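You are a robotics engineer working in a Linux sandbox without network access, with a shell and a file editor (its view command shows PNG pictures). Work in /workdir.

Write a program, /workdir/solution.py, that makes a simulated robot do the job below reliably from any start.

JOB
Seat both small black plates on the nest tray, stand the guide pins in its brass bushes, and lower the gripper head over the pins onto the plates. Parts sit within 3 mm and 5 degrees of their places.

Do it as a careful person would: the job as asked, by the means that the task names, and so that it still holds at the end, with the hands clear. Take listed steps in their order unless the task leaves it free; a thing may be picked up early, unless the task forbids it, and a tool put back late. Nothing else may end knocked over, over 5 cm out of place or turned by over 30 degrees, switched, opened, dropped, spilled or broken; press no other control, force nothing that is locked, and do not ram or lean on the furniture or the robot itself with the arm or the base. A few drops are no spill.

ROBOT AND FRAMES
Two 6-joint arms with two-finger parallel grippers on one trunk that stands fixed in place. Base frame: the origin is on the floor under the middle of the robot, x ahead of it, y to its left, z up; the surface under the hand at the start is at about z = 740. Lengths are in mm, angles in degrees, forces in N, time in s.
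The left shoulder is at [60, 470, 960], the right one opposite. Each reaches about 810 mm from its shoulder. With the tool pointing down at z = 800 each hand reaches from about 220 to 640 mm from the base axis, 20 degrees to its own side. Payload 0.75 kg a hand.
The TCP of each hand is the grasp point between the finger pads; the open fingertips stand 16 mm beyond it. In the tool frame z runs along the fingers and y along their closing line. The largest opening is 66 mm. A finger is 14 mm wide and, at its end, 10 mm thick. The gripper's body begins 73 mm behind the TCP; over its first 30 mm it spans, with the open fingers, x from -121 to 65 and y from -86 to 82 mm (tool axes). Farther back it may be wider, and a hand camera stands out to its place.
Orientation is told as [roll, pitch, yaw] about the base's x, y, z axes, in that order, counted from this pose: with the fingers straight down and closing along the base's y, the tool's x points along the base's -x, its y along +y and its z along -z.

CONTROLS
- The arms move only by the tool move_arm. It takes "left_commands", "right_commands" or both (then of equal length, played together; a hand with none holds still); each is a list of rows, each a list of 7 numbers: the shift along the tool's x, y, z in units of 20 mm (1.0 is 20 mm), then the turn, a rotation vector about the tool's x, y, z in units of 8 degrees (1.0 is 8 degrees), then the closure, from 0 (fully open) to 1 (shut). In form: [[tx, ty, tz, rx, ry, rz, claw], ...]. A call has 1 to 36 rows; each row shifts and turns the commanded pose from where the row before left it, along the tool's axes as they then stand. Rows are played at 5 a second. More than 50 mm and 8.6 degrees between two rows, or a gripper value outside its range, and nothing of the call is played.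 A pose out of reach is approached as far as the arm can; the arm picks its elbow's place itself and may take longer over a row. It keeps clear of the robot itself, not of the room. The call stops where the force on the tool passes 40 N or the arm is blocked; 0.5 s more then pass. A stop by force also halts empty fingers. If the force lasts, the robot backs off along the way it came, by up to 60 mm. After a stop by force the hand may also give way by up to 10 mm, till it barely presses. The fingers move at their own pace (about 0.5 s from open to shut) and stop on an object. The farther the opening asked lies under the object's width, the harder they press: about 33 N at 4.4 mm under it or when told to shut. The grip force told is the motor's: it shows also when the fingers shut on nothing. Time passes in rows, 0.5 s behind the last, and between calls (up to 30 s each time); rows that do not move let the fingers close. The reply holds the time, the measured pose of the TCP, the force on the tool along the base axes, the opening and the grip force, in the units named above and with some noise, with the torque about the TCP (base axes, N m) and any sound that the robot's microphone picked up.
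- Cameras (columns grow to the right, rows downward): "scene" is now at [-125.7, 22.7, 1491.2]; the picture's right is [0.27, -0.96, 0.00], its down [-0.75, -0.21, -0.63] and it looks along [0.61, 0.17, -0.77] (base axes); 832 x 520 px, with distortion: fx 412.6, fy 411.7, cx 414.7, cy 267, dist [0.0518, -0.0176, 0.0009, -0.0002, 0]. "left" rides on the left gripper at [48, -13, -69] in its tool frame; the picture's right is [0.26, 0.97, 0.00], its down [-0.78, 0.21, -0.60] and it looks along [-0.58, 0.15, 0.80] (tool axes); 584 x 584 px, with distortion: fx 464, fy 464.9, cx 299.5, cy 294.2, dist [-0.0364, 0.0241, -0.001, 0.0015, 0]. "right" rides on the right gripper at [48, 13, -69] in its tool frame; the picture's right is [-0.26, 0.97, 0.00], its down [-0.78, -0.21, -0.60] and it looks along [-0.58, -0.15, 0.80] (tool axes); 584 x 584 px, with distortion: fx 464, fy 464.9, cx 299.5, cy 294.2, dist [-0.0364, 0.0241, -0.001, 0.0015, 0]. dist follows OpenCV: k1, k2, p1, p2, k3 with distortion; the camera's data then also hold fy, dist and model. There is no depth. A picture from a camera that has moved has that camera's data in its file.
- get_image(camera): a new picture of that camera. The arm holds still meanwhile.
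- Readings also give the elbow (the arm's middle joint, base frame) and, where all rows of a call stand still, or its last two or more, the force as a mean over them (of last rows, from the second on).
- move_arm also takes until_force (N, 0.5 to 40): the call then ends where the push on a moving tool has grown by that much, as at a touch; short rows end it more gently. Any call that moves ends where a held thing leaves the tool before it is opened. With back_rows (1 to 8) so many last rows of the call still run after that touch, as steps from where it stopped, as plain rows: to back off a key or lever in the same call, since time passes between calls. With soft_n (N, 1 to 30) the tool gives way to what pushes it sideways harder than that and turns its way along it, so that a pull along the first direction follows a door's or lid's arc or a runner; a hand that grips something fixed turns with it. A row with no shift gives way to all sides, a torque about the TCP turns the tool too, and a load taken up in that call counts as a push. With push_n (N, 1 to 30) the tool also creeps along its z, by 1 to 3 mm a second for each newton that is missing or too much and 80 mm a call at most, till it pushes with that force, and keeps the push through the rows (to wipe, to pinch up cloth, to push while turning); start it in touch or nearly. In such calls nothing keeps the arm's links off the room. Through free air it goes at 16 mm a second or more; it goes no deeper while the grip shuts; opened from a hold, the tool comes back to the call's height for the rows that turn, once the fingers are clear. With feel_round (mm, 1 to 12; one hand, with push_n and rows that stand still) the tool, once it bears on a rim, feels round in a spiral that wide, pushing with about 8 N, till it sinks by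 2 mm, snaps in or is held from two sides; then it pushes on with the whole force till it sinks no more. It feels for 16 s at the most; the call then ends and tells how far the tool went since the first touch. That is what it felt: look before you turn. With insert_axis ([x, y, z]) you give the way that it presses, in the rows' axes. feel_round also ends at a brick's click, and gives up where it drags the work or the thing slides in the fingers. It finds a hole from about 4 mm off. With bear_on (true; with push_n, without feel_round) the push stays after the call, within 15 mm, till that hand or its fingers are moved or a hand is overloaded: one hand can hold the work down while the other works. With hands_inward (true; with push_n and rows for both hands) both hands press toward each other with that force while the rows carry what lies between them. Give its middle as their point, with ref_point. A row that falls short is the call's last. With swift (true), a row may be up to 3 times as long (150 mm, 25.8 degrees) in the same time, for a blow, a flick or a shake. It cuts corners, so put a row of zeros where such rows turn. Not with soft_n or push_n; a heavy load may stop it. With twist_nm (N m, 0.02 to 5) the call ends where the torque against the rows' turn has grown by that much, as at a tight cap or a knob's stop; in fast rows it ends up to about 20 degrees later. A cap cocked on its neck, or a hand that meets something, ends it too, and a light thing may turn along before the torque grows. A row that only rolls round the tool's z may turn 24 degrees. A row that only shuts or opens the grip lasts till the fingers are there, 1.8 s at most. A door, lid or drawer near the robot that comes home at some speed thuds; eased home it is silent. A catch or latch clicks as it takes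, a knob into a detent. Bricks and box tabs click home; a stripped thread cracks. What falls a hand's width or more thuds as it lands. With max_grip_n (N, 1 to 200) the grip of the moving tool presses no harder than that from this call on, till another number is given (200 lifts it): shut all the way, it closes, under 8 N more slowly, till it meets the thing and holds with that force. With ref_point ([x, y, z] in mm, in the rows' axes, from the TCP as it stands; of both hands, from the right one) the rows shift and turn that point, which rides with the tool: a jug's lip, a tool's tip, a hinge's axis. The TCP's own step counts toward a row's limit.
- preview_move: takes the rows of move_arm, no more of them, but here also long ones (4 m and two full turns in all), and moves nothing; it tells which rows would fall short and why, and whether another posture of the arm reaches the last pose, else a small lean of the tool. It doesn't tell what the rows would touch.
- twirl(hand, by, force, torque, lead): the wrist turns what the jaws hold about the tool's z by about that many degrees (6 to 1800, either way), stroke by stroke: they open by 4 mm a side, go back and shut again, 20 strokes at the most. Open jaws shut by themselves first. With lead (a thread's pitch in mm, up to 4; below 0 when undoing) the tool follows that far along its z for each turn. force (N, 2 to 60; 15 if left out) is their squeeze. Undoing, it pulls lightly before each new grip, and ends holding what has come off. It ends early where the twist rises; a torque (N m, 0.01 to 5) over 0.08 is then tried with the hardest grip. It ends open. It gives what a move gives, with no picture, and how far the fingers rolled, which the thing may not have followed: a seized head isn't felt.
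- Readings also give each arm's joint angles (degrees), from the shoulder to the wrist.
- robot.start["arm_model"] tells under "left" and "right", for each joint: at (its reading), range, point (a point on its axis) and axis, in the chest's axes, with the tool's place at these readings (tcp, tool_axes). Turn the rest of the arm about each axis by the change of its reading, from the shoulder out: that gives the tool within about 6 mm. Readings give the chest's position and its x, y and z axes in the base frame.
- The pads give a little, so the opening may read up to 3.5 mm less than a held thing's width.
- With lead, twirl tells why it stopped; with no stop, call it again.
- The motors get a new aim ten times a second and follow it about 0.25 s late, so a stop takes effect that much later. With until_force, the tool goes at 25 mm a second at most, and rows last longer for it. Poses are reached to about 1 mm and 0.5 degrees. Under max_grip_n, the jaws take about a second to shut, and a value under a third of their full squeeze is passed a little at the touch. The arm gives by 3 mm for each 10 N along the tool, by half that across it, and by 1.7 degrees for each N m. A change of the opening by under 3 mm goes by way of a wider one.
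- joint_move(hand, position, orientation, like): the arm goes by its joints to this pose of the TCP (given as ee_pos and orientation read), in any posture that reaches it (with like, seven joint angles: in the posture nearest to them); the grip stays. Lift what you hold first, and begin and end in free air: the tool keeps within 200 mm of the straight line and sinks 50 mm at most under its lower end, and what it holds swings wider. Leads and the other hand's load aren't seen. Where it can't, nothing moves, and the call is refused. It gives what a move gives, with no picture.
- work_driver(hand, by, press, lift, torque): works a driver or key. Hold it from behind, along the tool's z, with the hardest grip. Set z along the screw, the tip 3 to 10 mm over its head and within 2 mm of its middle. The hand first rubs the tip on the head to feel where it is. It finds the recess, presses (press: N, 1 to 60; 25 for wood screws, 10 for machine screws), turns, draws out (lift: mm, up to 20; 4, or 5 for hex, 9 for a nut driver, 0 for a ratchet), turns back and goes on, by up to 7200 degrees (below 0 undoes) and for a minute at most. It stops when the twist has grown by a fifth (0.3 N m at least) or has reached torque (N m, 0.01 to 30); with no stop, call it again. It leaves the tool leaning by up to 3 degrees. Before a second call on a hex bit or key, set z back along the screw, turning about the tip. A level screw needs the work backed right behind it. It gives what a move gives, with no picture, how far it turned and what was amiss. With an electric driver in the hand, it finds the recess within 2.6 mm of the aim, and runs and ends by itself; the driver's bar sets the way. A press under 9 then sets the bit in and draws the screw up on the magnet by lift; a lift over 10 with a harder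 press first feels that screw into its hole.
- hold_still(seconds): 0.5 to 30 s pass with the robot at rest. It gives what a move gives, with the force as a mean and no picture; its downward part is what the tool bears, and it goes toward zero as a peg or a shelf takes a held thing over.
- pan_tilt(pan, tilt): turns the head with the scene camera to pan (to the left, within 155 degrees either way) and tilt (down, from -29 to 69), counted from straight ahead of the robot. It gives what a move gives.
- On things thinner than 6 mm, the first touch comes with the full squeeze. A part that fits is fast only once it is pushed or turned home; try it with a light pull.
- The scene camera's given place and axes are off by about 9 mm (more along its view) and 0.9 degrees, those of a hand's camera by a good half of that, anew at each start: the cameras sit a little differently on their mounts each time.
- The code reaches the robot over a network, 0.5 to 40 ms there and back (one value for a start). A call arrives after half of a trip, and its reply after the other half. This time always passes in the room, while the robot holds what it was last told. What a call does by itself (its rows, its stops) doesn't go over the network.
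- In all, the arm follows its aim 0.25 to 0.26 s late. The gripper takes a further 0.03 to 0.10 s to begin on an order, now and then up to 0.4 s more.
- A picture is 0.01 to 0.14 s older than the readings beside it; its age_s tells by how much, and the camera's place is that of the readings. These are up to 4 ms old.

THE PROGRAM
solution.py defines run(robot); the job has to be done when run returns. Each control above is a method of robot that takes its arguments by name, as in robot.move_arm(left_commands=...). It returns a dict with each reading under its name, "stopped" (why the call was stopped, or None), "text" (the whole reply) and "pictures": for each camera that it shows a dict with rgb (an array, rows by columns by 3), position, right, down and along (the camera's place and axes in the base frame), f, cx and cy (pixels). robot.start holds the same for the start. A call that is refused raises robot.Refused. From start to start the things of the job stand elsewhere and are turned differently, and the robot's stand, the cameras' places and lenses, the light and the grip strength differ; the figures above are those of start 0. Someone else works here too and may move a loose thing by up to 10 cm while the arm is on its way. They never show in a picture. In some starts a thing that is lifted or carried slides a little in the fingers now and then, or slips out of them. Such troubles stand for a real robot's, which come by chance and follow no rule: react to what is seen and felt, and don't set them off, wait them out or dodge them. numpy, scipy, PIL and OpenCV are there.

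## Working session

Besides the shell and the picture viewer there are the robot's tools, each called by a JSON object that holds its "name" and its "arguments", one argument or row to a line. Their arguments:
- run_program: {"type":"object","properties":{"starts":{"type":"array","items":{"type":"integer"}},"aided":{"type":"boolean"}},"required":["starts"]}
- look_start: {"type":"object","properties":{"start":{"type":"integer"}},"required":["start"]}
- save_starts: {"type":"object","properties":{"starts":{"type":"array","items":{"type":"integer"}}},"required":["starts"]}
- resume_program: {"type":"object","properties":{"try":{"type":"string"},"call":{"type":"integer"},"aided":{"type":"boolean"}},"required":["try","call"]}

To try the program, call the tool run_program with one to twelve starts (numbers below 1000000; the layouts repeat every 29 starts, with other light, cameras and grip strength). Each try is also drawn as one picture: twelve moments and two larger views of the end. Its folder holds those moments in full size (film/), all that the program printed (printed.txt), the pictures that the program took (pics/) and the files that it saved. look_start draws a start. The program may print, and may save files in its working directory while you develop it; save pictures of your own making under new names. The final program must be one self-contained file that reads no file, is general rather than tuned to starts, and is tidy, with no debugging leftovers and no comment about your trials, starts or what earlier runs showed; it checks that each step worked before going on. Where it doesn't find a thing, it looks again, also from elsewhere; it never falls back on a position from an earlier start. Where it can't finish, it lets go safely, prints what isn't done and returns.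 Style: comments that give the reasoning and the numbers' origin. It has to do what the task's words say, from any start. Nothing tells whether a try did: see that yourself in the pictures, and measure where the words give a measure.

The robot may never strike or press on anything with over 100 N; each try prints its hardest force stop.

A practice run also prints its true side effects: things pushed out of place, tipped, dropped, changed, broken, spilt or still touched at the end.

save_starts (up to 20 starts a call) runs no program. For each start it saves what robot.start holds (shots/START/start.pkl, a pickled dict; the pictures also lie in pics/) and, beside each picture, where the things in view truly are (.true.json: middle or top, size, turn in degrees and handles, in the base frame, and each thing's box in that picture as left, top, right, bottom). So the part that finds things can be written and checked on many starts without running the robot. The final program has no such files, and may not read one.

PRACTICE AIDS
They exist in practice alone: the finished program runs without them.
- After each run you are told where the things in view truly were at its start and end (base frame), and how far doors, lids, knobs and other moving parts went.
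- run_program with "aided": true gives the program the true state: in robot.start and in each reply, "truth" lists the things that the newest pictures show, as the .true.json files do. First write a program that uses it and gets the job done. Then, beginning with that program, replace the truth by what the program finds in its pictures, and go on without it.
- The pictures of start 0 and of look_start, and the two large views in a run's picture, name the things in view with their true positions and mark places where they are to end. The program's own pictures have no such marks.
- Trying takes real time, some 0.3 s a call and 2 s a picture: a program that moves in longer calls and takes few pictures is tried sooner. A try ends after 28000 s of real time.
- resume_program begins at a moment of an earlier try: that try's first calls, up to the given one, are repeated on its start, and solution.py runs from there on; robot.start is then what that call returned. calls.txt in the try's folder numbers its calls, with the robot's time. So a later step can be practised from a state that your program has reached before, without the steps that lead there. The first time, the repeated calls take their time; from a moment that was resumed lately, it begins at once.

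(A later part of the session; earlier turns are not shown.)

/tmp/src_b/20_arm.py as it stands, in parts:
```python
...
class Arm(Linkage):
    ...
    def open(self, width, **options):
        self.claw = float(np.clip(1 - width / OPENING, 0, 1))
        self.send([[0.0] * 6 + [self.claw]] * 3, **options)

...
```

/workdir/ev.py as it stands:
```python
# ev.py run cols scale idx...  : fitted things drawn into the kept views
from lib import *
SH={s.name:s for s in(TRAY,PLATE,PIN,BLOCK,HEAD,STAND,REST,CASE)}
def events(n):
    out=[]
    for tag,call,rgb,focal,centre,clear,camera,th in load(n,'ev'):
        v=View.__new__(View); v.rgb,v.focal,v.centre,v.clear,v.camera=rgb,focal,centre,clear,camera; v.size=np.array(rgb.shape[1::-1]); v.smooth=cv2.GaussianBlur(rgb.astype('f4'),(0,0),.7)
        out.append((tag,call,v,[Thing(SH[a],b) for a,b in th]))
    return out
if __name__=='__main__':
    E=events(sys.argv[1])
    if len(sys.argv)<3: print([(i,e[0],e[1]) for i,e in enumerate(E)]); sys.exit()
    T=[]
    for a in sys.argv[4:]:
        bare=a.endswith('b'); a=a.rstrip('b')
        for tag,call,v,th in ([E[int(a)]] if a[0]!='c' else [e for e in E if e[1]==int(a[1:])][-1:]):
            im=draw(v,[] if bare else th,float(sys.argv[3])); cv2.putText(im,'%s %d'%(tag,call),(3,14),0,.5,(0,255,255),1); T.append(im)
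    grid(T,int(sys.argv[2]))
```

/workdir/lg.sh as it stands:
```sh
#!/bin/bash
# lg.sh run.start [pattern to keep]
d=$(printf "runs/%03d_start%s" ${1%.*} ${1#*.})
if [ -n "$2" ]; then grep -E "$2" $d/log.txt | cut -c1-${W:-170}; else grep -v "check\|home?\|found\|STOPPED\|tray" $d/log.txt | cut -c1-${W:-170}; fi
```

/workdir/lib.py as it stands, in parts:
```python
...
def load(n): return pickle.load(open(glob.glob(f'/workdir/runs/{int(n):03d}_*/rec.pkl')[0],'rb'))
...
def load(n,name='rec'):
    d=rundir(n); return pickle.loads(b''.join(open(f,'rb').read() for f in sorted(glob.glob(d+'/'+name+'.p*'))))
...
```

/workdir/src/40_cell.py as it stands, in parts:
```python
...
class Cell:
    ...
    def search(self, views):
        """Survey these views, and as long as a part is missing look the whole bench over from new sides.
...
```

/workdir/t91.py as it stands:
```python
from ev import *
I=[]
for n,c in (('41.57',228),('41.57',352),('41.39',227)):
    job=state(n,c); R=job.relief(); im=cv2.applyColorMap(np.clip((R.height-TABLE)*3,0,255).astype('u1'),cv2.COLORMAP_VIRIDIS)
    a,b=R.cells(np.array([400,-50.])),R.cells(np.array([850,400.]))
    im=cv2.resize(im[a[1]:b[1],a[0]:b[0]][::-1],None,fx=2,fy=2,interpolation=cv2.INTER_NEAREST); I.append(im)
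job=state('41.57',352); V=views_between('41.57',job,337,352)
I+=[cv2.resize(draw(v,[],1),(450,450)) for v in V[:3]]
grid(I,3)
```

```bash
cd /workdir && cat src/40_cell.py; cat src/14_things.py; cat src/dev_rec.py
```

```text
# ---------------------------------------------------------------- looking, and calibrating on the tray

# Out to the sides, where an idle arm is out of the other's way and of the scene camera's.
PARKED = {"left": shift(330, 520, 1020) @ tool_axes(10), "right": shift(330, -520, 1020) @ tool_axes(-10)}
# Things may have been moved unseen, so an empty hand travels above the tallest of them, a standing pin.
HEADROOM = 120.0
# The tray is seen from these sides: azimuth from the arm's own, lean, distance.
TRAY_VIEWS = [(-140, -30, 300), (-35, -5, 210), (0, 20, 250), (35, 10, 420), (70, -20, 330), (140, -35, 360)]
# From the tray's middle: spots whose views overlap on the mat behind and to the right of it.
SURVEY_SPOTS = {"left": [(130, 50), (300, 40), (280, -60), (150, -140), (30, -200)],
                "right": [(230, -140), (230, -260), (110, -300), (0, -280)]}
WORK_AREA = np.array([(-120, -460, -4), (440, 220, 96)])
COUNTS = {HEAD: 1, PLATE: 2, CASE: 2, BLOCK: 1, REST: 1, STAND: 1, PIN: 2}
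# The share of its edges that a thing shows at least where it truly is. A pin mirrors what is round it.
FAIR_SCORE = {PLATE: 0.7, PIN: 0.45, HEAD: 0.62, **{shape: 0.65 for shape in (CASE, BLOCK, REST, STAND)}}


class Cell:
    """The robot, and what it knows of the bench."""

    def __init__(self, robot):
        self.robot = robot
        self.arms = {side: Arm(robot, side) for side in SHOULDER}
        self.tray, self.things = None, []
        self.doubted = []  # things that weren't there when a hand came close

    def relief(self, without=None):
        return Relief(self.others(without), furniture(self.tray))

    def nearest_arm(self, spot):
        return self.arms["left" if spot[1] > 0 else "right"]

    def picture(self, arm):
        arm.rest()
        view = View(self.robot.get_image(camera=arm.side)["pictures"][arm.side], np.eye(4))
        view.arm, view.reading, view.width = arm, arm.reading, arm.width
        return self.aim(view)

    @staticmethod
    def aim(view):
        """Give a hand's view its camera pose and finger mask from the arm's present calibration."""
        view.camera = view.arm.eye(view.reading)
        view.uncover()
        for finger in fingers(view.width)[0].solids:
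            view.cover(carry(inverse(view.arm.mount), finger.corners))
        return view

    def travel(self, arm, goal):
        """Move a hand to a pose by a free way. A load is carried low, so that it can't fall far."""
        for other in self.arms.values():
            if other is not arm and gap(other.tool, PARKED[other.side])[0] > 80 and goal is not PARKED[arm.side]:
                self.travel(other, PARKED[other.side])
        end, relief, floor = arm.solve(goal, slack=8), self.relief(), 0 if arm.load else HEADROOM
        way = end is not None and (Ways(arm, relief).route(end, floor) or Ways(arm, relief, MOST_MOMENT).route(end, floor))
        if not way:
            raise Mishap("the %s arm finds no free way" % arm.side)
        for q in way:
            if not arm.swing(q):
                raise Mishap("the %s arm was stopped on its way: %s" % (arm.side, arm.reply["stopped"]))

    def viewpoint(self, arm, target, distance, azimuth, lean):
        """The free tool pose nearest to these wishes that shows target clear of the fingers."""
        relief, cloud = self.relief(), np.vstack([HAND_POINTS, finger_points(OPENING)])
        sight = carry(pose(arm.mount[:3, :3]), unit(np.array([0, -0.22, 1])))
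        azimuth += heading(target - SHOULDER[arm.side])
        wishes = itertools.product(range(-180, 180, 10), range(-45, 46, 5), (1, 1.2, 1.5, 1.9))
        for spin, tilt, far in sorted(wishes, key=lambda w: 0.3 * abs(w[0]) + abs(w[1] - lean) + 100 * w[2]):
            axes = tool_axes(azimuth + spin, tilt)
            T = shift(target - carry(axes, arm.mount[:3, 3] + sight * distance * far)) @ axes
            q = arm.solve(T)
            if q is not None and abs(q[3]) < 60 and q[2] > 32 and relief.clearance(arm_points(arm, q, cloud), 24, HEADROOM) > 25:
                return T
        return None

    def look(self, arm, target, distance, azimuth=0.0, lean=-10.0):
        """A list with the hand's view of target; empty if it can't be seen from anywhere."""
        T = self.viewpoint(arm, np.array(target, float), distance, azimuth, lean)
        if T is None:
            return []
        self.travel(arm, T)
        return [self.picture(arm)]

    def find_tray(self):
        """Find the tray roughly with the scene camera, which is up to 3 cm off on the bench."""
        for pan, tilt in ((3, 50), (20, 55), (-15, 55), (10, 42)):
            self.robot.pan_tilt(pan=pan, tilt=tilt)
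            shot = self.robot.get_image(camera="scene")["pictures"]["scene"]
            axes = Rotation.from_matrix(np.array([shot["right"], shot["down"], shot["along"]]).T).as_matrix()
            view = View(shot, pose(axes, shot["position"]))
            edges = EdgeMap([view], (220, -300, TABLE - 12), (620, 400, TABLE + 52))
            guesses = edges.search(TRAY, [shift(0, 0, TABLE + dz) for dz in (-16, 0, 16)], 5, yaws=(-90, 90))
            best = max((refine(guess, [view], (4, 2.5), (15, 15, 15, 2, 2, 5)) for guess in guesses),
                       key=lambda thing: thing.score)
            if best.score > 0.55:
                eye, middle = view.camera[:3, 3], best.middle
                place = eye + (middle - eye) * (TABLE + TRAY.middle[2] - eye[2]) / (middle[2] - eye[2])
                self.tray = Thing(TRAY, shift(*place[:2], TABLE) @ turn(0, 0, heading(best.pose[:3, 0])))
                return
        raise GiveUp("the nest tray was not found")

    def sight_tray(self, view):
        """The camera's pose in the tray's frame, and its covariance; None if the tray doesn't show well."""
        middle, yaw = self.tray.middle, heading(self.tray.pose[:3, 0])
        edges = EdgeMap([view], middle - (70, 70, 45), middle + (70, 70, 65))
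        guesses = edges.search(TRAY, [shift(0, 0, TABLE + dz) for dz in range(-40, 41, 8)], 3, (yaw - 10, yaw + 12))
        fits = [refine(guess, [view], (12, 6, 3, 2), (20, 20, 20, 5, 5, 5)) for guess in guesses]
        best = max(fits, key=lambda thing: thing.score, default=None)
        if best is None or best.score < 0.7 or best.support < 150:
            return None
        _, covariance = fit(TRAY, [view], lambda x: [inverse(view.camera @ nudge(x)) @ best.pose],
                            (20, 20, 20, 5, 5, 5), (2,))
        return inverse(best.pose) @ view.camera, covariance

    def sight_fingers(self, arm, views):
        """The camera's mount as the open fingers show it, and its covariance."""
        bare = [copy.copy(view) for view in views]
        for view in bare:
            view.uncover()
        shape = fingers(np.mean([view.width for view in views]))[1]
        x, covariance = fit(shape, bare, lambda x: [inverse(arm.mount @ nudge(x))] * len(bare),
                            (4, 4, 4, 0.5, 0.5, 0.5), (20, 10, 5, 2.5))
        return arm.mount @ nudge(x), covariance

    def adjust(self, sightings, mounts):
        """Solve for the arms' errors and the tray's pose, which lies flat on the bench."""
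        spread = np.r_[20, 20, 0.3, 0.02, 0.02, 2, Linkage.ERRORS, Linkage.ERRORS]
        noise = np.diag([0.4, 0.4, 0.4, 0.08, 0.08, 0.08]) ** 2  # readings come in tenths of a degree
        level = shift(*self.tray.pose[:2, 3], TABLE) @ turn(0, 0, heading(self.tray.pose[:3, 0]))

        def weighed(seen, covariance, expected):
            miss = np.linalg.solve(np.linalg.cholesky(covariance + noise), numbers(inverse(seen) @ expected))
            return miss / (1 + miss @ miss / 25) ** 0.35  # a sighting that is far out counts little

        def misses(x):
            self.tray = Thing(TRAY, level @ nudge(x[:6]))
            for arm, errors in zip(self.arms.values(), x[6:].reshape(2, -1)):
                arm.tune(errors)
            return np.concatenate(
                [weighed(self.tray.pose @ camera, covariance, arm.eye(reading))
                 for arm, reading, camera, covariance in sightings]
                + [weighed(*mounts[arm], arm.mount) for arm in mounts] + [x / spread])

        guess = np.concatenate([np.zeros(6)] + [arm.errors for arm in self.arms.values()])
        misses(least_squares(misses, guess, x_scale=spread, ftol=1e-4).x)

    def calibrate(self):
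        """See the tray from several sides with each hand. Returns the views."""
        views, sightings, mounts = [], [], {}
        for arm in self.arms.values():
            own, seen = [], 0
            for attempt, (azimuth, lean, distance) in enumerate(TRAY_VIEWS * 2):
                if attempt >= len(TRAY_VIEWS) and seen >= 5:
                    break
                for view in self.look(arm, self.tray.middle, distance, azimuth + 20 * (attempt // 6), lean):
                    own.append(view)
                    sighting = self.sight_tray(view)
                    if sighting:
                        seen += 1
                        sightings.append((arm, view.reading, *sighting))
                        self.adjust(sightings, mounts)
            if seen < 3:
                raise GiveUp("the %s hand's camera doesn't see the tray well enough" % arm.side)
            mounts[arm] = self.sight_fingers(arm, own)
            self.adjust(sightings, mounts)
            views += own + self.overlook(arm)
        return [self.aim(view) for view in views]

    def overlook(self, arm, azimuth=0.0):
        """Views of the work area on the arm's side.

        The camera looks ahead of the fingers, so far spots are seen steeply only with the hand turned round.
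        """
        views = []
        for i, spot in enumerate(SURVEY_SPOTS[arm.side]):
            target = self.tray.pose[:3, 3] + (*spot, 0)
            far = np.linalg.norm((target - SHOULDER[arm.side])[:2]) > 560
            views += self.look(arm, target, 370, azimuth + (-1) ** i * (150 if far else 25), -35 if far else -15)
        return views

    def of(self, shape):
        return [thing for thing in self.things if thing.shape is shape]

    def others(self, thing):
        return [other for other in self.things + [self.tray] if other is not thing]

    def survey(self, views, least):
        """Bring the list of things up to date: check the known ones in these views, and seek the rest.

        A part has to score at least so much.
        """
        for thing in list(self.things):
            best = showing(thing, views)
            if best:
                there = refit(thing, best, (3, 2), (1, 1, 1, 0.7, 0.7, 1), self.others(thing))
                near = refit(thing, best, (8, 4, 2), (3, 3, 2, 2, 2, 3), self.others(thing))
                note('  check', thing.shape.name, there.score, near.score, near.support, numbers(inverse(thing.pose) @ near.pose))  # DEV
                if near.support > 40 and max(there.score, near.score) < FAIR_SCORE[thing.shape] - 0.1:
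                    self.things.remove(thing)
                elif near.support > 40 and near.score > there.score + 0.15:
                    thing.pose = grounded(near).pose
        area = self.tray.pose[:3, 3] + WORK_AREA
        edges = EdgeMap(views, *area)
        for thing in self.others(None):
            edges.erase(thing)

        def guesses(shape, rests):
            if shape in rests:
                yield from edges.search(shape, rests[shape], 12)
            elif shape is PIN and rests is ODD_RESTS:  # last of all, when what it may rest on is known
                yield from pin_guesses(views, *area, self.others(None))

        for rests, shape in itertools.product((RESTS, ODD_RESTS), COUNTS):
            while len(self.of(shape)) < COUNTS[shape]:
                found = self.find_at_home(shape, views) or find(guesses(shape, rests), views, self.others(None), self.doubted,
                                                                least if shape in PLACES else FAIR_SCORE[shape])
                if found is None:
                    break
                note('  found', shape.name, found.score, found.middle, numbers(found.pose)[3:], truth(shape.name, found.middle))  # DEV
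                self.things.append(grounded(found))
                edges.erase(found)

    def find_at_home(self, shape, views):
        """A part not yet known that is in its place on the tray, or a pin in the block; else None."""
        for home in homes(shape, self.others(None)):
            part = Thing(shape, home)
            if showing(part, views) and all(np.linalg.norm(part.middle - known.middle) > 15 for known in self.of(shape)):
                part = refine(part, showing(part, views), (4, 2), (1, 1, 1, 1, 1, 1), self.others(None))
                note('  home?', shape.name, part.score, part.support, part.middle)  # DEV
                if part.score > FAIR_SCORE[shape]:
                    return part
        return None

    def missing(self):
        return [shape.name for shape in PLACES if len(self.of(shape)) < COUNTS[shape]]

    def search(self, views):
        """Survey these views, and as long as a part is missing look the whole bench over from new sides.

        The more views there are, the less chance a mistaken find has, so the less is asked of a true one.
        """
        self.survey(views, 0.75)
        for azimuth, least in ((0, 0.68), (60, 0.63), (-60, 0.58)):
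            if self.missing():
                for arm in self.arms.values():
                    views = views + self.look(arm, self.tray.middle, 380, azimuth) + self.overlook(arm, azimuth + 15)
                self.survey(views, least)

    def look_round(self, arm, spot):
        """Find out anew what lies round a spot on the bench."""
        spot = (*spot[:2], TABLE + 20)
        self.search([view for azimuth, lean in ((-35, -15), (35, -15), (150, -30))
                     for view in self.look(arm, spot, 340, azimuth, lean)])


# The things of the job, measured in pictures from several sides. Each stands on its z = 0.
NEST_Y, BUSH_Y, BUSH_TOP = 32.0, 84.0, 34.0
TRAY = Shape(
    "tray",
    [Prism(114.5, 199.2, 0, 0, 13.5, rims="top", spacing=8)]
    + [Prism(89, 43.5, 5, 13.5, 28, y=y, rims="", spacing=99) for y in (-NEST_Y, NEST_Y)]
    + [Prism(85, 38.8, 4, 28, 31.3, y=y, rims="top") for y in (-NEST_Y, NEST_Y)]
    + [cylinder(20.2, 13.5, BUSH_TOP, y=y, rims="top", spacing=3) for y in (-BUSH_Y, BUSH_Y)],
    marks=[mark(5.8, 5.8, 2.9, 31.3, y=y) for y in (-NEST_Y, NEST_Y)]
    + [mark(13.6, 13.6, 6.8, BUSH_TOP, y=y) for y in (-BUSH_Y, BUSH_Y)],
    lines=[mark(75, 29, 3.5, 31.3, y=y) for y in (-NEST_Y, NEST_Y)])

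# Black glass with a bright bevel, and hollow within a flat rim below. The sides mirror what is round them,
# so their far edge doesn't show.
PLATE = Shape(
    "plate", [Prism(92.3, 46.2, 6, 0, 6.8, rims="top", spacing=4), Prism(89.8, 43.6, 4.8, 6.8, 8, rims="top", spacing=4)],
    blank=lattice((-40, -17, 8), (40, 17, 8), 3),
    underside=Shape("plate", [Prism(92.3, 46.2, 6, 0, 6.8, rims="bottom", spacing=3)], [mark(87.3, 41.2, 3.5, 0, spacing=9)],
                    blank=lattice((-36, -13, 3), (36, 13, 3), 3)))
FLIP = shift(0, 0, 8) @ turn(180, 0, 0)  # turns a plate over in its own place
PIN_LENGTH = 94.0
PIN_SLIDE = 44.0  # so much of it stands out behind the pads, so it can slide as far and still be held
# Both ends taper over 3 mm. They tell where along its axis the pin is, so they get many points.
PIN = Shape("pin", [cylinder(12, 3.2, PIN_LENGTH - 3.2, spacing=3), cylinder(8.4, 0, PIN_LENGTH, rims="", spacing=199)],
            marks=[mark(8.4, 8.4, 4.2, z, spacing=1.5) for z in (0, PIN_LENGTH)])
BLOCK = Shape("pin block", [Prism(100, 40, 0, 0, 25)])
HOLES = [shift(x, 0, 5) for x in (-25, 25)]  # where the pins stand in it
# A beam with a bush at each end, two cups bolted under it, and a block with a knob on top.
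BEAM_Z, GRIP_Z = 34.0, 61.0  # the beam's underside, and the block's middle
HEAD = Shape(
    "head",
    [Prism(196, 29.8, 0, BEAM_Z, 41.7, spacing=6), Prism(43.8, 39.8, 0, 41.7, 79.8), cylinder(33.7, 79.8, 90.8, rims="top")]
    + [cylinder(21, 41.7, 53.6, x, rims="top", spacing=3) for x in (-BUSH_Y, BUSH_Y)]
    + [cylinder(21.6, 0, 2.5, x, rims="bottom", spacing=3) for x in (-NEST_Y, NEST_Y)]
    + [cylinder(12, 2.5, 47, x, rims="", spacing=99) for x in (-NEST_Y, NEST_Y)]
    + [cylinder(6, 47, 53, x, rims="", spacing=99) for x in (-NEST_Y, NEST_Y)],
    marks=[mark(14.7, 14.7, 7.35, 53.6, x) for x in (-BUSH_Y, BUSH_Y)]
    + [mark(15.7, 15.7, 7.85, BEAM_Z, x) for x in (-BUSH_Y, BUSH_Y)])
# Other loose things on the bench, which the hands have to miss.
STAND = Shape("stand", [Prism(140, 48, 0, 0, 5, rims="top")] + [Prism(16, 40, 0, 5, 42, x, rims="top") for x in (-58, 58)])
REST = Shape("rest", [Prism(150, 75, 0, 0, 4, rims="top")] + [Prism(150, 7.6, 0, 4, 16, y=y, rims="top") for y in (-28, 28)])
CASE = Shape("case", [Prism(98, 52, 0, 0, 16)])
# Where the parts belong in the tray's frame, in the order of the job.
# A plate is hollow and drops over its nest's boss onto the ledge; a pin stands on the tray's base.
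PLACES = {PLATE: [shift(0, y, 28) for y in (NEST_Y, -NEST_Y)], PIN: [shift(0, y, 13.5) for y in (BUSH_Y, -BUSH_Y)],
          HEAD: [shift(0, 0, 36) @ turn(0, 0, 90)]}
WEIGHTS = {PLATE: 0.05, PIN: 0.08, HEAD: 0.44}  # kg, from the force readings


# ---- DEV ONLY
import pickle as _pickle, time as _time, traceback as _tb
np.set_printoptions(suppress=True,precision=1,linewidth=170)
_R=[None]; _EV=[]; _CELL=[]
_init=Cell.__init__
def _i(s,*a): _init(s,*a); _CELL.append(s)
Cell.__init__=_i
def note(*a):
    with open('log.txt','a') as f: print('[%d]'%(len(_R[0].log)-1 if _R[0] else 0),*[('%.2f'%x if isinstance(x,(float,np.floating)) else x) for x in a],file=f)
def keep(tag,view,things):
    "remember a view with the things fitted in it"
    _EV.append((tag,len(_R[0].log)-1,view.rgb,view.focal,view.centre,view.clear,view.camera,[(t.shape.name,t.pose) for t in things]))
_SN=[]
def snap(c): _SN.append((len(_R[0].log)-1,c.tray.pose,[(t.shape.name,t.pose) for t in c.things]))
def truth(name,near):
    for n,k,r in _R[0].log[::-1]:
        if 'truth' in r and (n=='get_image'):
            c=[t for t in r['truth'] if name in t['name'] and t['name']!='pin block' and 'centre' in t]
            if not c: return None
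            t=min(c,key=lambda t:np.linalg.norm(np.array(t['centre'])-near)); return t['centre'],t['yaw'],t['tilt']
class Rec:
    def __init__(s,robot): s.r=robot; s.start=robot.start; s.Refused=robot.Refused; s.log=[('start',{},robot.start)]
    def __getattr__(s,n):
        def f(**k):
            r=getattr(s.r,n)(**k); s.log.append((n,k,r))
            if r.get('stopped'): note('STOPPED',r['stopped'][11:75])
            return r
        return f
_run=run
def run(robot):
    r=_R[0]=Rec(robot)
    try: _run(r)
    except Exception: note('CRASH',_tb.format_exc()); print('CRASH',_tb.format_exc()[-150:])
    if _CELL and _CELL[0].tray: _pickle.dump((_CELL[0].tray.pose,{s:a.errors for s,a in _CELL[0].arms.items()}),open('cal.pkl','wb'))
    for name,data in (('rec',r.log),('ev',_EV)):
        b=_pickle.dumps(data)
        for i in range(0,len(b),30000000): open('%s.part%02d'%(name,i//30000000),'wb').write(b[i:i+30000000])
    _pickle.dump(_SN,open('snap.pkl','wb'))
    print('calls',len(r.log),'pics',sum(l[0]=='get_image' for l in r.log),'cpu',round(_time.process_time()))
```

```bash
cd /workdir && python t91.py; ls runs | tail -8; ls runs/041_start57 runs/041_start57/film | head -40; grep -n "HEAD" src/12_shapes.py; sed -n '/^GRIP_Z/,/^BLOCK/p' src/12_shapes.py | head -30
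```

```text
039_start41
039_start46
040_start30
040_start32
040_start35
041_start28
041_start39
041_start57
runs/041_start57:
cal.pkl
calls.txt
ev.part00
ev.part01
ev.part02
film
film.png
log.txt
pics
printed.txt
rec.part00
rec.part01
rec.part02
rec.part03
snap.pkl
solution.py

runs/041_start57/film:
00_0s.png
01_26s.png
02_49s.png
03_110s.png
04_145s.png
05_217s.png
06_270s.png
07_333s.png
08_434s.png
09_643s.png
10_825s.png
11_1027s.png
```

View /workdir/v/a.png

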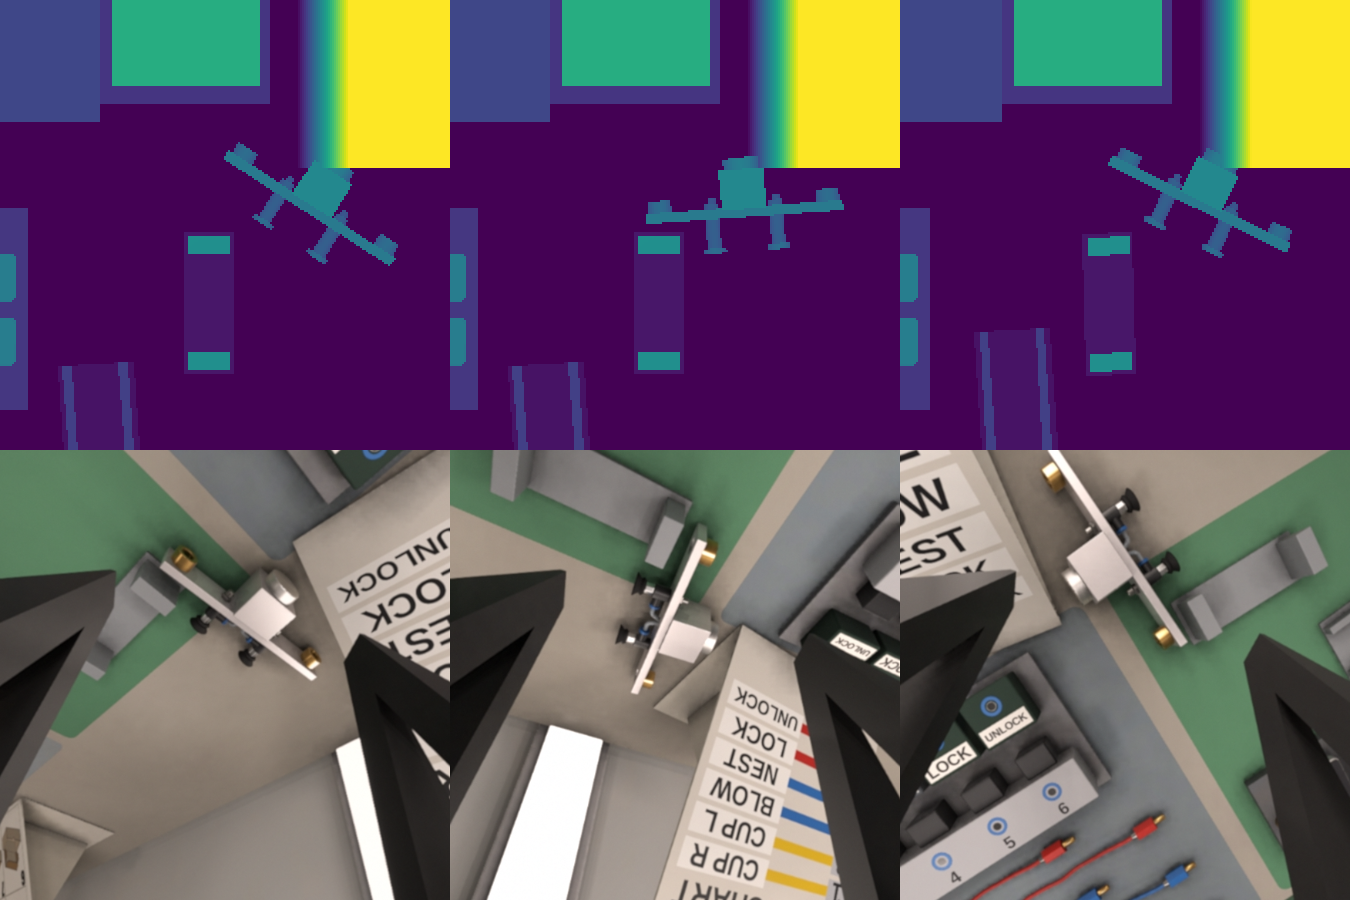

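```bash
cd /workdir && for r in 41.57 41.39 41.28; do echo == $r; W=150 ./lg.sh $r "." | awk '/PLAN head/{f=1} f' | grep -v "check\|home?\|found\|tray\|sink" | head -24; done
```

```text
== 41.57
[228] PLAN head 0 42.75 ('left', 22, 15, np.float64(38.30466397090824))
[234] hover head 0.70 183 moved [-0.6 -0.8 -0. ] ([708.0, 197.0, 760.0], -33.0, 90)
[236] down [ 0.  -1.1 -0.7  0.   0.1 -0. ] [-7.   2.2  1. ]
[238] hover head 0.63 175 moved [-0.3  0.1 -0.3] ([708.0, 197.0, 760.0], -33.0, 90)
[239] shut 20.00 [ 0.8 -1.3 -0.1] [-2.   0.1  2.6]
[239] moment 1.281
[241] held 0.37 0.74 61 w 20.00 [-1.2 -0.2  0.1 -1.5 -0.2 -7.2] [716.7 201.4 760.3] ([713.0, 202.0, 760.0], -25.0, 91)
[245] held 0.42 0.72 56 w 20.00 [-1.   0.1  1.   0.2 11.   0. ] [709.5 205.3 781.9] ([706.0, 207.0, 783.0], -25.0, 91)
[248] held 0.52 0.70 51 w 19.60 [-0.3  0.1  0.5  0.   5.1  0. ] [708.7 207.7 798.4] ([704.0, 209.0, 799.0], -26.0, 91)
[250] held 0.69 0.69 54 w 19.80 [-0.5  0.2  0.8 -0.4  2.5  0.2] [708.2 208.3 794.7] ([703.0, 210.0, 795.0], -26.0, 91)
[250] PUT False 26.61 37.80 [192. 128.  20.]
[250] MISHAP the left arm finds no free way
[254] held 0.67 0.67 53 w 19.80 [ 0.1 -0.  -0.2 -0.   1.2 -0.1] [707.4 209.5 817.3] ([702.0, 210.0, 817.0], -25.0, 91)
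[257] MISHAP the head couldn't be brought to its place as it was held
[268] PLAN head 0 66.68 ('left', 18, 30, np.float64(26.071738602692285))
[274] hover head 0.70 74 moved [-0.3  1.2 -0.6] ([699.0, 179.0, 760.0], -7.0, 90)
[278] down [-0.1 -0.6  0.4  0.1 -0.3 -0.1] [-5.8  3.8  1.6]
[280] hover head 0.75 63 moved [ 0.4 -0.5  0. ] ([699.0, 179.0, 760.0], -7.0, 90)
[281] shut 7.60 [-0.2 -0.4  0.8] [-6.4  3.8  2.1]
[281] moment 1.281
[283] held 0.27 0.74 52 w 7.60 [ -0.3   0.5   0.5   8.    0.7 -13.4] [700.5 193.2 760. ] ([697.0, 194.0, 760.0], 9.0, 90)
[287] held 0.67 0.67 52 w 7.60 [ 0.4  0.  -0.6  0.1 -1.1 -0.4] [696.2 197.1 798.4] ([694.0, 197.0, 799.0], 9.0, 86)
[290] held 0.75 0.75 52 w 7.60 [-0.  -0.   0.4 -0.5 -0.2 -0.1] [695.4 198.3 822.5] ([692.0, 198.0, 823.0], 10.0, 85)
[292] held 0.75 0.75 52 w 7.60 [-0.  0.  0.  0.  0. -0.] [695.8 198.1 823.1] ([692.0, 198.0, 823.0], 10.0, 85)
== 41.39
[227] PLAN head 0 40.96 ('left', 20, 15, np.float64(36.0))
[233] hover head 0.82 249 moved [ 1.3 -1.  -1.3] ([696.0, 201.0, 760.0], -26.0, 90)
[237] down [ 1.1 -0.4  0.3  0.2 -0.2 -0.1] [-7.   3.7  1.4]
[239] hover head 0.73 206 moved [-1.5 -0.1  0.8] ([696.0, 201.0, 760.0], -26.0, 90)
[240] shut 19.70 [ 2.2 -0.3 -1. ] [-7.4  3.5  1.4]
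[240] moment 1.255
[242] held 0.76 0.76 70 w 19.70 [ 0.1  0.1 -0.1 -1.3  0.2  0.7] [702.  200.6 759.8] ([696.0, 201.0, 760.0], -27.0, 89)
[246] held 0.73 0.73 69 w 19.70 [-0.1  0.   0.1 -0.2  0.6 -0.2] [698.9 203.4 794.3] ([692.0, 204.0, 795.0], -26.0, 90)
[249] held 0.66 0.66 71 w 19.70 [-0.1  0.  -0.  -0.   0.1 -0. ] [698.2 203.5 818.6] ([691.0, 204.0, 820.0], -26.0, 90)
[252] held 0.67 0.67 74 w 19.70 [ 0.1 -0.1 -0.3  0.1  0.2 -0.1] [698.8 203.2 818.8] ([692.0, 204.0, 819.0], -26.0, 90)
[252] PUT False 23.25 37.70 [192. 128.  20.]
[255] STOPPED row 13 (left hand): the force on the tool passed its limit at 40
[255] MISHAP the left arm was stopped on its way: stopped in row 13 (left hand): the force on the tool passed its limit at 40 N (the readings are from
[260] held 0.71 0.71 71 w 19.70 [ 0.2  0.  -0.1 -0.1 -3.   0.2] [587.9 246.2 827.4] ([581.0, 248.0, 827.0], -8.0, 81)
[260] PUT False 11.96 37.70 [160. 128.  20.]
[266] held 0.72 0.72 77 w 19.70 [-0.2 -0.2 -1.2 -0.2  0.7 -0.1] [532.4 217.2 794.3] ([527.0, 217.0, 794.0], 30.0, 90)
[268] near [-0.3 -0.   7.3 -0.1 -0.1  0.1] [ 1.4 -1.2 -2. ]
[270] down [ 1.8 -1.3  0.9 -0.1 -0.5  0.2] [-6.7  5.   7.5]
[274] after 0.90 241 [ 1.9 -0.4 -0.6] tilt 0.87 False ([526.0, 217.0, 760.0], 31.0, 90)
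[274] PLAN head 0 5.24 ('left', 44, 29, 60)
[280] hover head 0.78 205 moved [-1.3 -0.5 -0.3] ([526.0, 217.0, 760.0], 31.0, 90)
[283] down [ 0.5 -0.5 -0.7 -0.1 -0.   0.2] [-3.8  1.3  2.2]
[285] hover head 0.70 71 moved [ 0.3  0.3 -0.3] ([526.0, 217.0, 760.0], 31.0, 90)
[286] shut 43.80 [ 0.2 -0.6 -0.7] [-3.2  1.2  1.3]
== 41.28
[201] PLAN head 0 42.84 ('left', 22, 15, np.float64(38.30466397090824))
[207] hover head 0.78 245 moved [-0.9  0.5 -1.7] ([708.0, 197.0, 760.0], -33.0, 90)
[210] down [ 1.1 -0.9  1.6 -0.1 -0.1  0.3] [-5.3  1.9  0.4]
[213] hover head 0.73 209 moved [-0.2 -0.1 -0.3] ([708.0, 197.0, 760.0], -33.0, 90)
[214] shut 19.80 [ 1.1 -0.4  0.8] [-5.6  2.2  1.3]
[214] moment 1.280
[216] held 0.42 0.73 111 w 19.80 [ 0.5 -0.7 -0.4 -1.6 -0.5 -8.2] [715.1 203.5 759.1] ([711.0, 204.0, 760.0], -25.0, 90)
[220] held 0.32 0.71 158 w 20.00 [-0.9  0.2  1.8 -0.5 12.4  0.3] [709.5 206.2 782.2] ([705.0, 207.0, 784.0], -25.0, 91)
[224] held 0.29 0.75 99 w 19.80 [-0.4 -0.1  0.2  0.4  9.8 -0.3] [705.3 208.6 797.3] ([701.0, 209.0, 798.0], -25.0, 91)
[227] held 0.74 0.74 99 w 19.80 [ 0.1 -0.   0.  -0.   0.   0.1] [705.8 208.3 797.4] ([702.0, 209.0, 798.0], -25.0, 91)
[230] MISHAP the head couldn't be brought to its place as it was held
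[242] PLAN head 0 40.73 ('left', 22, 15, np.float64(38.30466397090824))
[247] hover head 0.82 247 moved [-0.7 -0.4 -1.6] ([691.0, 204.0, 760.0], -22.0, 90)
[250] down [-1.2 -0.6 -4.6 -0.1 -0.3 -0.3] [ 3.  -0.6  1.1]
[252] hover head 0.74 213 moved [-0.3 -0.3  0.2] ([691.0, 204.0, 760.0], -22.0, 90)
[253] shut 20.10 [-1.4 -0.1 -5.2] [ 2.7 -2.5  3.3]
[253] moment 1.237
[255] held 0.38 0.80 156 w 20.10 [ 0.4 -1.1 -0.  -1.7 -0.4 -7.6] [696.4 210.  759.2] ([692.0, 211.0, 760.0], -15.0, 90)
[259] held 0.39 0.82 174 w 20.10 [ 0.1  0.3  1.4 -0.3  8.8  0.3] [689.7 213.6 779.5] ([686.0, 215.0, 782.0], -14.0, 89)
[262] held 0.40 0.84 128 w 20.10 [ 0.7 -0.4 -0.7  0.   8.1 -0.2] [686.1 215.  794.9] ([682.0, 216.0, 796.0], -14.0, 89)
[265] held 0.80 0.80 166 w 20.10 [-0.5  0.4  1.2 -0.2 -0.2  0.3] [687.7 214.6 794.3] ([683.0, 216.0, 796.0], -14.0, 89)
[265] PUT False 26.82 38.10 [192. 128.  20.]
[272] held 0.51 0.85 91 w 20.00 [ 0.4 -0.4  0.1  0.7 12.4 -0.3] [557.1 206.2 775.2] ([553.0, 208.0, 776.0], 29.0, 91)
[275] held 0.83 0.83 91 w 20.00 [ 0.1 -0.1 -0.1 -0.1 -0.1  0. ] [557.4 205.6 774.8] ([554.0, 207.0, 776.0], 29.0, 91)
```

```bash
cd /workdir && cat src/10_geom.py | head -70; sed -n 1,200p src/12_shapes.py | grep -n "def \|class \|self.cloud\|self.corners\|self.points"
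```

```text
import collections
import contextlib
import copy
import functools
import itertools
import math

import cv2
import numpy as np
from scipy.optimize import least_squares
from scipy.spatial import ConvexHull
from scipy.spatial.transform import Rotation

TABLE = 740.0  # height of the bench top, from the task
UP = np.array([0.0, 0.0, 1.0])


class GiveUp(Exception):
    """The job can't be finished."""


class Mishap(Exception):
    """A step went wrong in a way that a fresh look and another try may mend."""


# ---------------------------------------------------------------- poses (4x4, mm and degrees)

def unit(v):
    return v / (np.linalg.norm(v, axis=-1, keepdims=True) + 1e-12)


def pose(rotation=np.eye(3), place=(0, 0, 0)):
    T = np.eye(4)
    T[:3, :3], T[:3, 3] = rotation, place
    return T


def shift(x, y=0.0, z=0.0):
    return pose(place=x if np.ndim(x) else (x, y, z))


def turn(x, y=0.0, z=0.0):
    """The pose of a rotation vector."""
    return pose(cv2.Rodrigues(np.radians(np.array(x if np.ndim(x) else (x, y, z), float)))[0])


def nudge(x):
    """The pose of six numbers: a shift and a rotation vector."""
    T = turn(x[3:6])
    T[:3, 3] = x[:3]
    return T


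def numbers(T):
    """The inverse of nudge."""
    return np.r_[T[:3, 3], np.degrees(Rotation.from_matrix(T[:3, :3]).as_rotvec())]


def inverse(T):
    return pose(T[:3, :3].T, -T[:3, :3].T @ T[:3, 3])


def carry(T, points):
    return np.asarray(points, float) @ T[:3, :3].T + T[:3, 3]


def angle(a, b):
    return float(np.degrees(np.arccos(np.clip(unit(a) @ unit(b), -1, 1))))


5:class Solid:
9:    def __init__(self, corners):
10:        self.corners = np.array(corners, float)
11:        self.planes = np.unique(ConvexHull(self.corners).equations.round(5), axis=0)
13:    def uprights(self, eye):
16:    def hides(self, eye, points, margin):
25:def outline(length, width, radius, spacing):
41:class Prism(Solid):
44:    def __init__(self, length, width, radius, bottom, top, x=0.0, y=0.0, rims="bottom top", spacing=5.0):
56:    def uprights(self, eye):
68:def cylinder(diameter, bottom, top, x=0.0, y=0.0, **options):
72:def mark(length, width, radius, z, x=0.0, y=0.0, spacing=5.0):
78:def segment(a, b, count):
83:def lattice(low, high, spacing):
89:class Shape:
95:    def __init__(self, name, solids, marks=(), lines=(), blank=np.zeros((0, 3)), underside=None):
98:        self.points, self.tangents = (np.vstack(part) for part in zip(*curves))
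99:        self.is_line = np.arange(len(self.points)) >= len(self.points) - sum(len(p) for p, _ in lines)
100:        self.corners = np.vstack([solid.corners for solid in solids])
101:        self.middle = (self.corners.min(0) + self.corners.max(0)) / 2
102:        self.cloud = np.vstack([lattice(solid.corners.min(0), solid.corners.max(0), 9) for solid in solids])
104:    def distance(self, points):
108:    def hides(self, eye, points, margin):
111:    def facing(self, eye):
114:    def edges(self, eye):
117:        points = np.vstack([self.points, uprights])
123:class Thing:
126:    def __init__(self, shape, T, score=0.0, support=0):
131:    def middle(self):
135:    def corners(self):
139:    def cloud(self):
142:    def hides(self, eye, points, margin):
```

```bash
cd /workdir && cat > /tmp/h.py <<'E'
import glob,json,re
seen={}
for f in sorted(glob.glob('shots/*/pics/*.true.json')):
    s=int(re.search(r'shots/(\d+)',f).group(1))%29
    d=json.load(open(f)); L=d if isinstance(d,list) else d.get('things',d)
    for t in L:
        if 'head' in t['name']: seen[s]=(t.get('centre'),t.get('yaw'),t.get('tilt'))
for s in sorted(seen): print(s,seen[s],end=' | ')
E
python /tmp/h.py; echo; grep -l HAUL runs/*/log.txt | tr '\n' ' '; echo; for f in $(ls runs/03[5-9]*/log.txt runs/04*/log.txt); do m=$(awk '/PLAN head/{f=1} f' $f | grep -m1 moment | awk '{print $3}'); echo -n "$(basename $(dirname $f)):$m "; done; echo; grep -h "HAUL\|hauled" runs/03[0-9]*/log.txt | cut -c1-120 | tail -20
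```

```text
0 ([567.0, 254.0, 793.0], 59.0, 0) | 1 ([615.0, 159.0, 793.0], -90.0, 0) | 2 ([592.0, 287.0, 789.0], -17.0, 4) | 3 ([606.0, 98.0, 793.0], -78.0, 0) | 4 ([628.0, 160.0, 785.0], 85.0, 0) | 5 ([663.0, 203.0, 789.0], 113.0, 6) | 6 ([535.0, 187.0, 785.0], -112.0, 0) | 7 ([465.0, 115.0, 785.0], -81.0, 0) | 8 ([686.0, 208.0, 785.0], -102.0, 0) | 9 ([710.0, 132.0, 760.0], -157.0, 90) | 10 ([696.0, 201.0, 760.0], -26.0, 90) | 11 ([478.0, 321.0, 760.0], -148.0, 90) | 12 ([682.0, 225.0, 788.0], 123.0, 5) | 13 ([638.0, 135.0, 789.0], -29.0, 5) | 14 ([665.0, 212.0, 785.0], -73.0, 0) | 15 ([561.0, 254.0, 789.0], -12.0, 5) | 16 ([532.0, 171.0, 789.0], -31.0, 5) | 17 ([660.0, 159.0, 785.0], 57.0, 0) | 18 ([664.0, 124.0, 785.0], 86.0, 0) | 19 ([620.0, -69.0, 785.0], -111.0, 0) | 20 ([624.0, 74.0, 789.0], 26.0, 5) | 21 ([625.0, -81.0, 785.0], -175.0, 0) | 22 ([676.0, 156.0, 793.0], -117.0, 0) | 23 ([520.0, -10.0, 785.0], -175.0, 0) | 24 ([562.0, 157.0, 760.0], -122.0, 90) | 25 ([396.0, -110.0, 785.0], 5.0, 0) | 26 ([440.0, 68.0, 760.0], 126.0, 90) | 27 ([632.0, 143.0, 785.0], -143.0, 0) | 28 ([708.0, 197.0, 760.0], -33.0, 90) | 
runs/030_start13/log.txt runs/030_start18/log.txt runs/030_start19/log.txt runs/031_start23/log.txt runs/034_start24/log.txt runs/034_start9/log.txt runs/035_start23/log.txt runs/035_start24/log.txt 
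035_start23:1.242 035_start24:1.207 035_start28: 036_start28: 037_start24: 037_start28: 038_start30: 038_start32: 038_start35: 038_start41: 038_start46: 039_start28: 039_start30: 039_start32: 039_start33: 039_start35: 039_start41: 039_start46: 040_start30: 040_start32: 040_start35: 041_start28:1.280 041_start39:1.255 041_start57:1.281 
[302] HAUL 0.00 [ 0.1 -0.1  1.7] [-49.6  49.4   0. ] 1.172
[306] hauled [-2.1 -2.5 -2.2 -0.2  0.3 -0.3] [ 5.8 -6.1 -4.3]
[328] HAUL 0.00 [-0.   0.1  1. ] [-2.1 80.   0. ] 1.131
[331] hauled [-4.1 -4.2 -0.3  0.1  0.2 -0.1] [ 6.7 -4.  -4.1]
[234] HAUL 0.00 [0.2 0.2 2.2] [ -73.9 -164.1    0. ] 1.031
[239] hauled [-0.6  3.2 -1.5  0.3  0.4  0.7] [ 4.8  2.2 -6.9]
[232] HAUL 0.00 [-0.4  0.2  1.2] [-140.     0.4    0. ] 1.035
[236] hauled [ 8.5  2.3  0.3  0.  -1.   0.3] [ 5.1 -2.6 -3.8]
[259] HAUL 0.00 [-0.1  0.2  0.4] [-78.9  13.1   0. ] 1.056
[262] hauled [ 9.2  2.7  0.7 -0.1 -0.6  0.8] [ 5.  -5.9 -2. ]
[260] HAUL -3.00 [ 14.5  28.5 -45.3] [-14.3  47.9   0. ] 1.129
[263] hauled [-1.1 -3.1 -1.7 -0.   0.3 -0.3] [ 7.3 -3.2 -5.2]
[254] HAUL -12.00 [ 57.9 130.  -78.8] [-99.8   6.8   0. ] 1.128
[258] hauled [ 0.1  2.6 -1.7  0.1  0.   0.1] [ 6.5 -3.3 -7.5]
[556] HAUL 0.00 [-0.4  0.2  0.9] [-140.     0.6    0. ] 1.035
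[560] hauled [ 5.7  0.8 -0.1 -0.1 -0.3  0.8] [ 5.7 -4.  -4.1]
[581] HAUL 0.00 [-0.   0.1  0.5] [-78.9  13.4   0. ] 1.059
[584] hauled [ 5.6  2.5 -0.3 -0.1 -0.2  0.4] [ 4.  -5.  -4.1]
[255] HAUL -3.00 [ 14.7  28.3 -45. ] [-14.2  48.    0. ] 1.128
[258] hauled [-0.7 -4.2 -0.7 -0.1  0.  -0.1] [ 8.5 -3.3 -4.8]
```

```bash
cd /workdir && for r in 34.9; do echo == $r; W=130 ./lg.sh $r "." | awk '/PLAN head/{f=1} f' | grep -v "check\|home?\|found\|tray\|sink\|hover\|down" | head -24; done; for s in 8 12 14 22 5 17 18; do f=$(ls runs/0[23]*_start$s/log.txt | tail -1); echo "$f $(awk '/PLAN head/{f=1} f' $f | grep -m3 'PLAN head\|moment\|PUT' | cut -c1-60| tr '\n' ' ')"; done; ls runs/034_start9
```

```text
== 34.9
[232] PLAN head 0 64.51 ('left', 24, 38, np.float64(32.8948655285386))
[245] shut 7.70 [ 0.4  0.9 -1.6] [ 0.8 -2.4  0.3]
[245] moment 1.319
[247] held 0.14 0.77 65 w 7.70 [  3.1   1.2   1.4 -15.2  -0.6  17.9] [711.5 112.  758.9] ([715.0, 110.0, 760.0], 180.0, 89)
[251] held 0.79 0.79 65 w 7.70 [-0.   0.  -0.1  0.  -0.1  0. ] [706.5 112.8 799.6] ([709.0, 110.0, 800.0], 180.0, 93)
[254] held 0.73 0.73 65 w 7.70 [-0.  -0.   0.1 -0.   0.1  0.1] [706.8 111.8 831.5] ([708.0, 110.0, 833.0], 179.0, 93)
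[254] HAUL -12.00 [ 57.9 130.  -78.8] [-99.8   6.8   0. ] 1.128
[258] hauled [ 0.1  2.6 -1.7  0.1  0.   0.1] [ 6.5 -3.3 -7.5]
[260] held 0.77 0.77 60 w 7.50 [-0.3  0.  -0.7 -0.   3.2 -0. ] [667.7 263.2 762. ] ([672.0, 261.0, 763.0], -168.0, 90)
[264] after 0.71 151 [ 1.7  0.6 -1.8] tilt 0.23 False ([673.0, 262.0, 760.0], -168.0, 90)
[264] PLAN head 0 19.98 ('left', 57, 37, 66.0)
[276] STOPPED row 7 (left hand): the force on the tool changed by as much as w
[283] MISHAP the head is no longer where it was
[296] PLAN head 0 21.01 ('left', 57, 30, 66.0)
[309] STOPPED row 2 (left hand): the force on the tool changed by as much as w
[312] shut 56.50 [-1.4  0.3 -1.2] [-0.8  0.1 -0.2]
[312] moment 1.251
[314] held 0.72 0.72 89 w 56.50 [ 0.2 -0.   0.1 -0.1  0.  -0.2] [668.8 264.2 757.8] ([673.0, 261.0, 760.0], -166.0, 90)
[318] held 0.72 0.72 89 w 56.50 [-0.  -0.1  0.2 -0.2 -0.4 -0.2] [662.8 263.3 802.6] ([667.0, 261.0, 805.0], -166.0, 94)
[322] held 0.72 0.72 89 w 56.50 [ 0.   0.   0.1  0.1 -0.1  0. ] [662.7 263.8 831.1] ([666.0, 262.0, 833.0], -166.0, 94)
[324] held 0.73 0.73 90 w 56.50 [ 0. -0. -0. -0.  0. -0.] [662.7 263.8 831. ] ([666.0, 262.0, 833.0], -166.0, 94)
[324] PUT False 13.61 66.00 [288.   96.   20.1]
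[331] held 0.77 0.77 93 w 56.50 [-0.1 -0.1 -0.2 -0.4  0.1 -0.2] [652.7 285.5 794.9] ([657.0, 283.0, 797.0], 120.0, 92)
[333] near [ 0.4 -0.1  9.3 -0.  -0.2 -0.1] [-3.6  0.9 -2.6]
runs/024_start8/log.txt [284] PLAN head 0 6.91 ('left', 44, 30, 60) [300] PUT True 0.00 61.70 [-0.  -0.  81.4] [308] PUT True 0.00 61.90 [-0.  -0.  81.4] 
runs/024_start12/log.txt [211] PLAN head 0 7.40 ('left', 40, 40, 56) [227] PUT True 0.00 57.80 [-0.  -0.  81.4] [280] PUT False 6.49 57.90 [ 64.  128.   45.4] 
runs/026_start14/log.txt [219] PLAN head 0 4.11 ('left', 44, 45, 60) [237] PUT True 0.00 61.70 [-0.   0.  81.4] 
runs/027_start22/log.txt [261] PLAN head 0 10.95 ('left', 44, 45, 60) [278] PUT True 0.45 61.90 [-0.  -0.  81.4] 
runs/032_start5/log.txt 
runs/026_start17/log.txt [254] PLAN head 0 6.05 ('left', 44, 30, 60) [270] PUT True 0.00 61.90 [ 0.   0.  81.4] 
runs/030_start18/log.txt [286] PLAN head 0 9.30 ('left', 44, 45, 60) [300] moment 1.312 [312] PLAN head 0 3.46 ('left', 44, 30, 60) 
cal.pkl
calls.txt
film.png
log.txt
printed.txt
snap.pkl
solution.py
```

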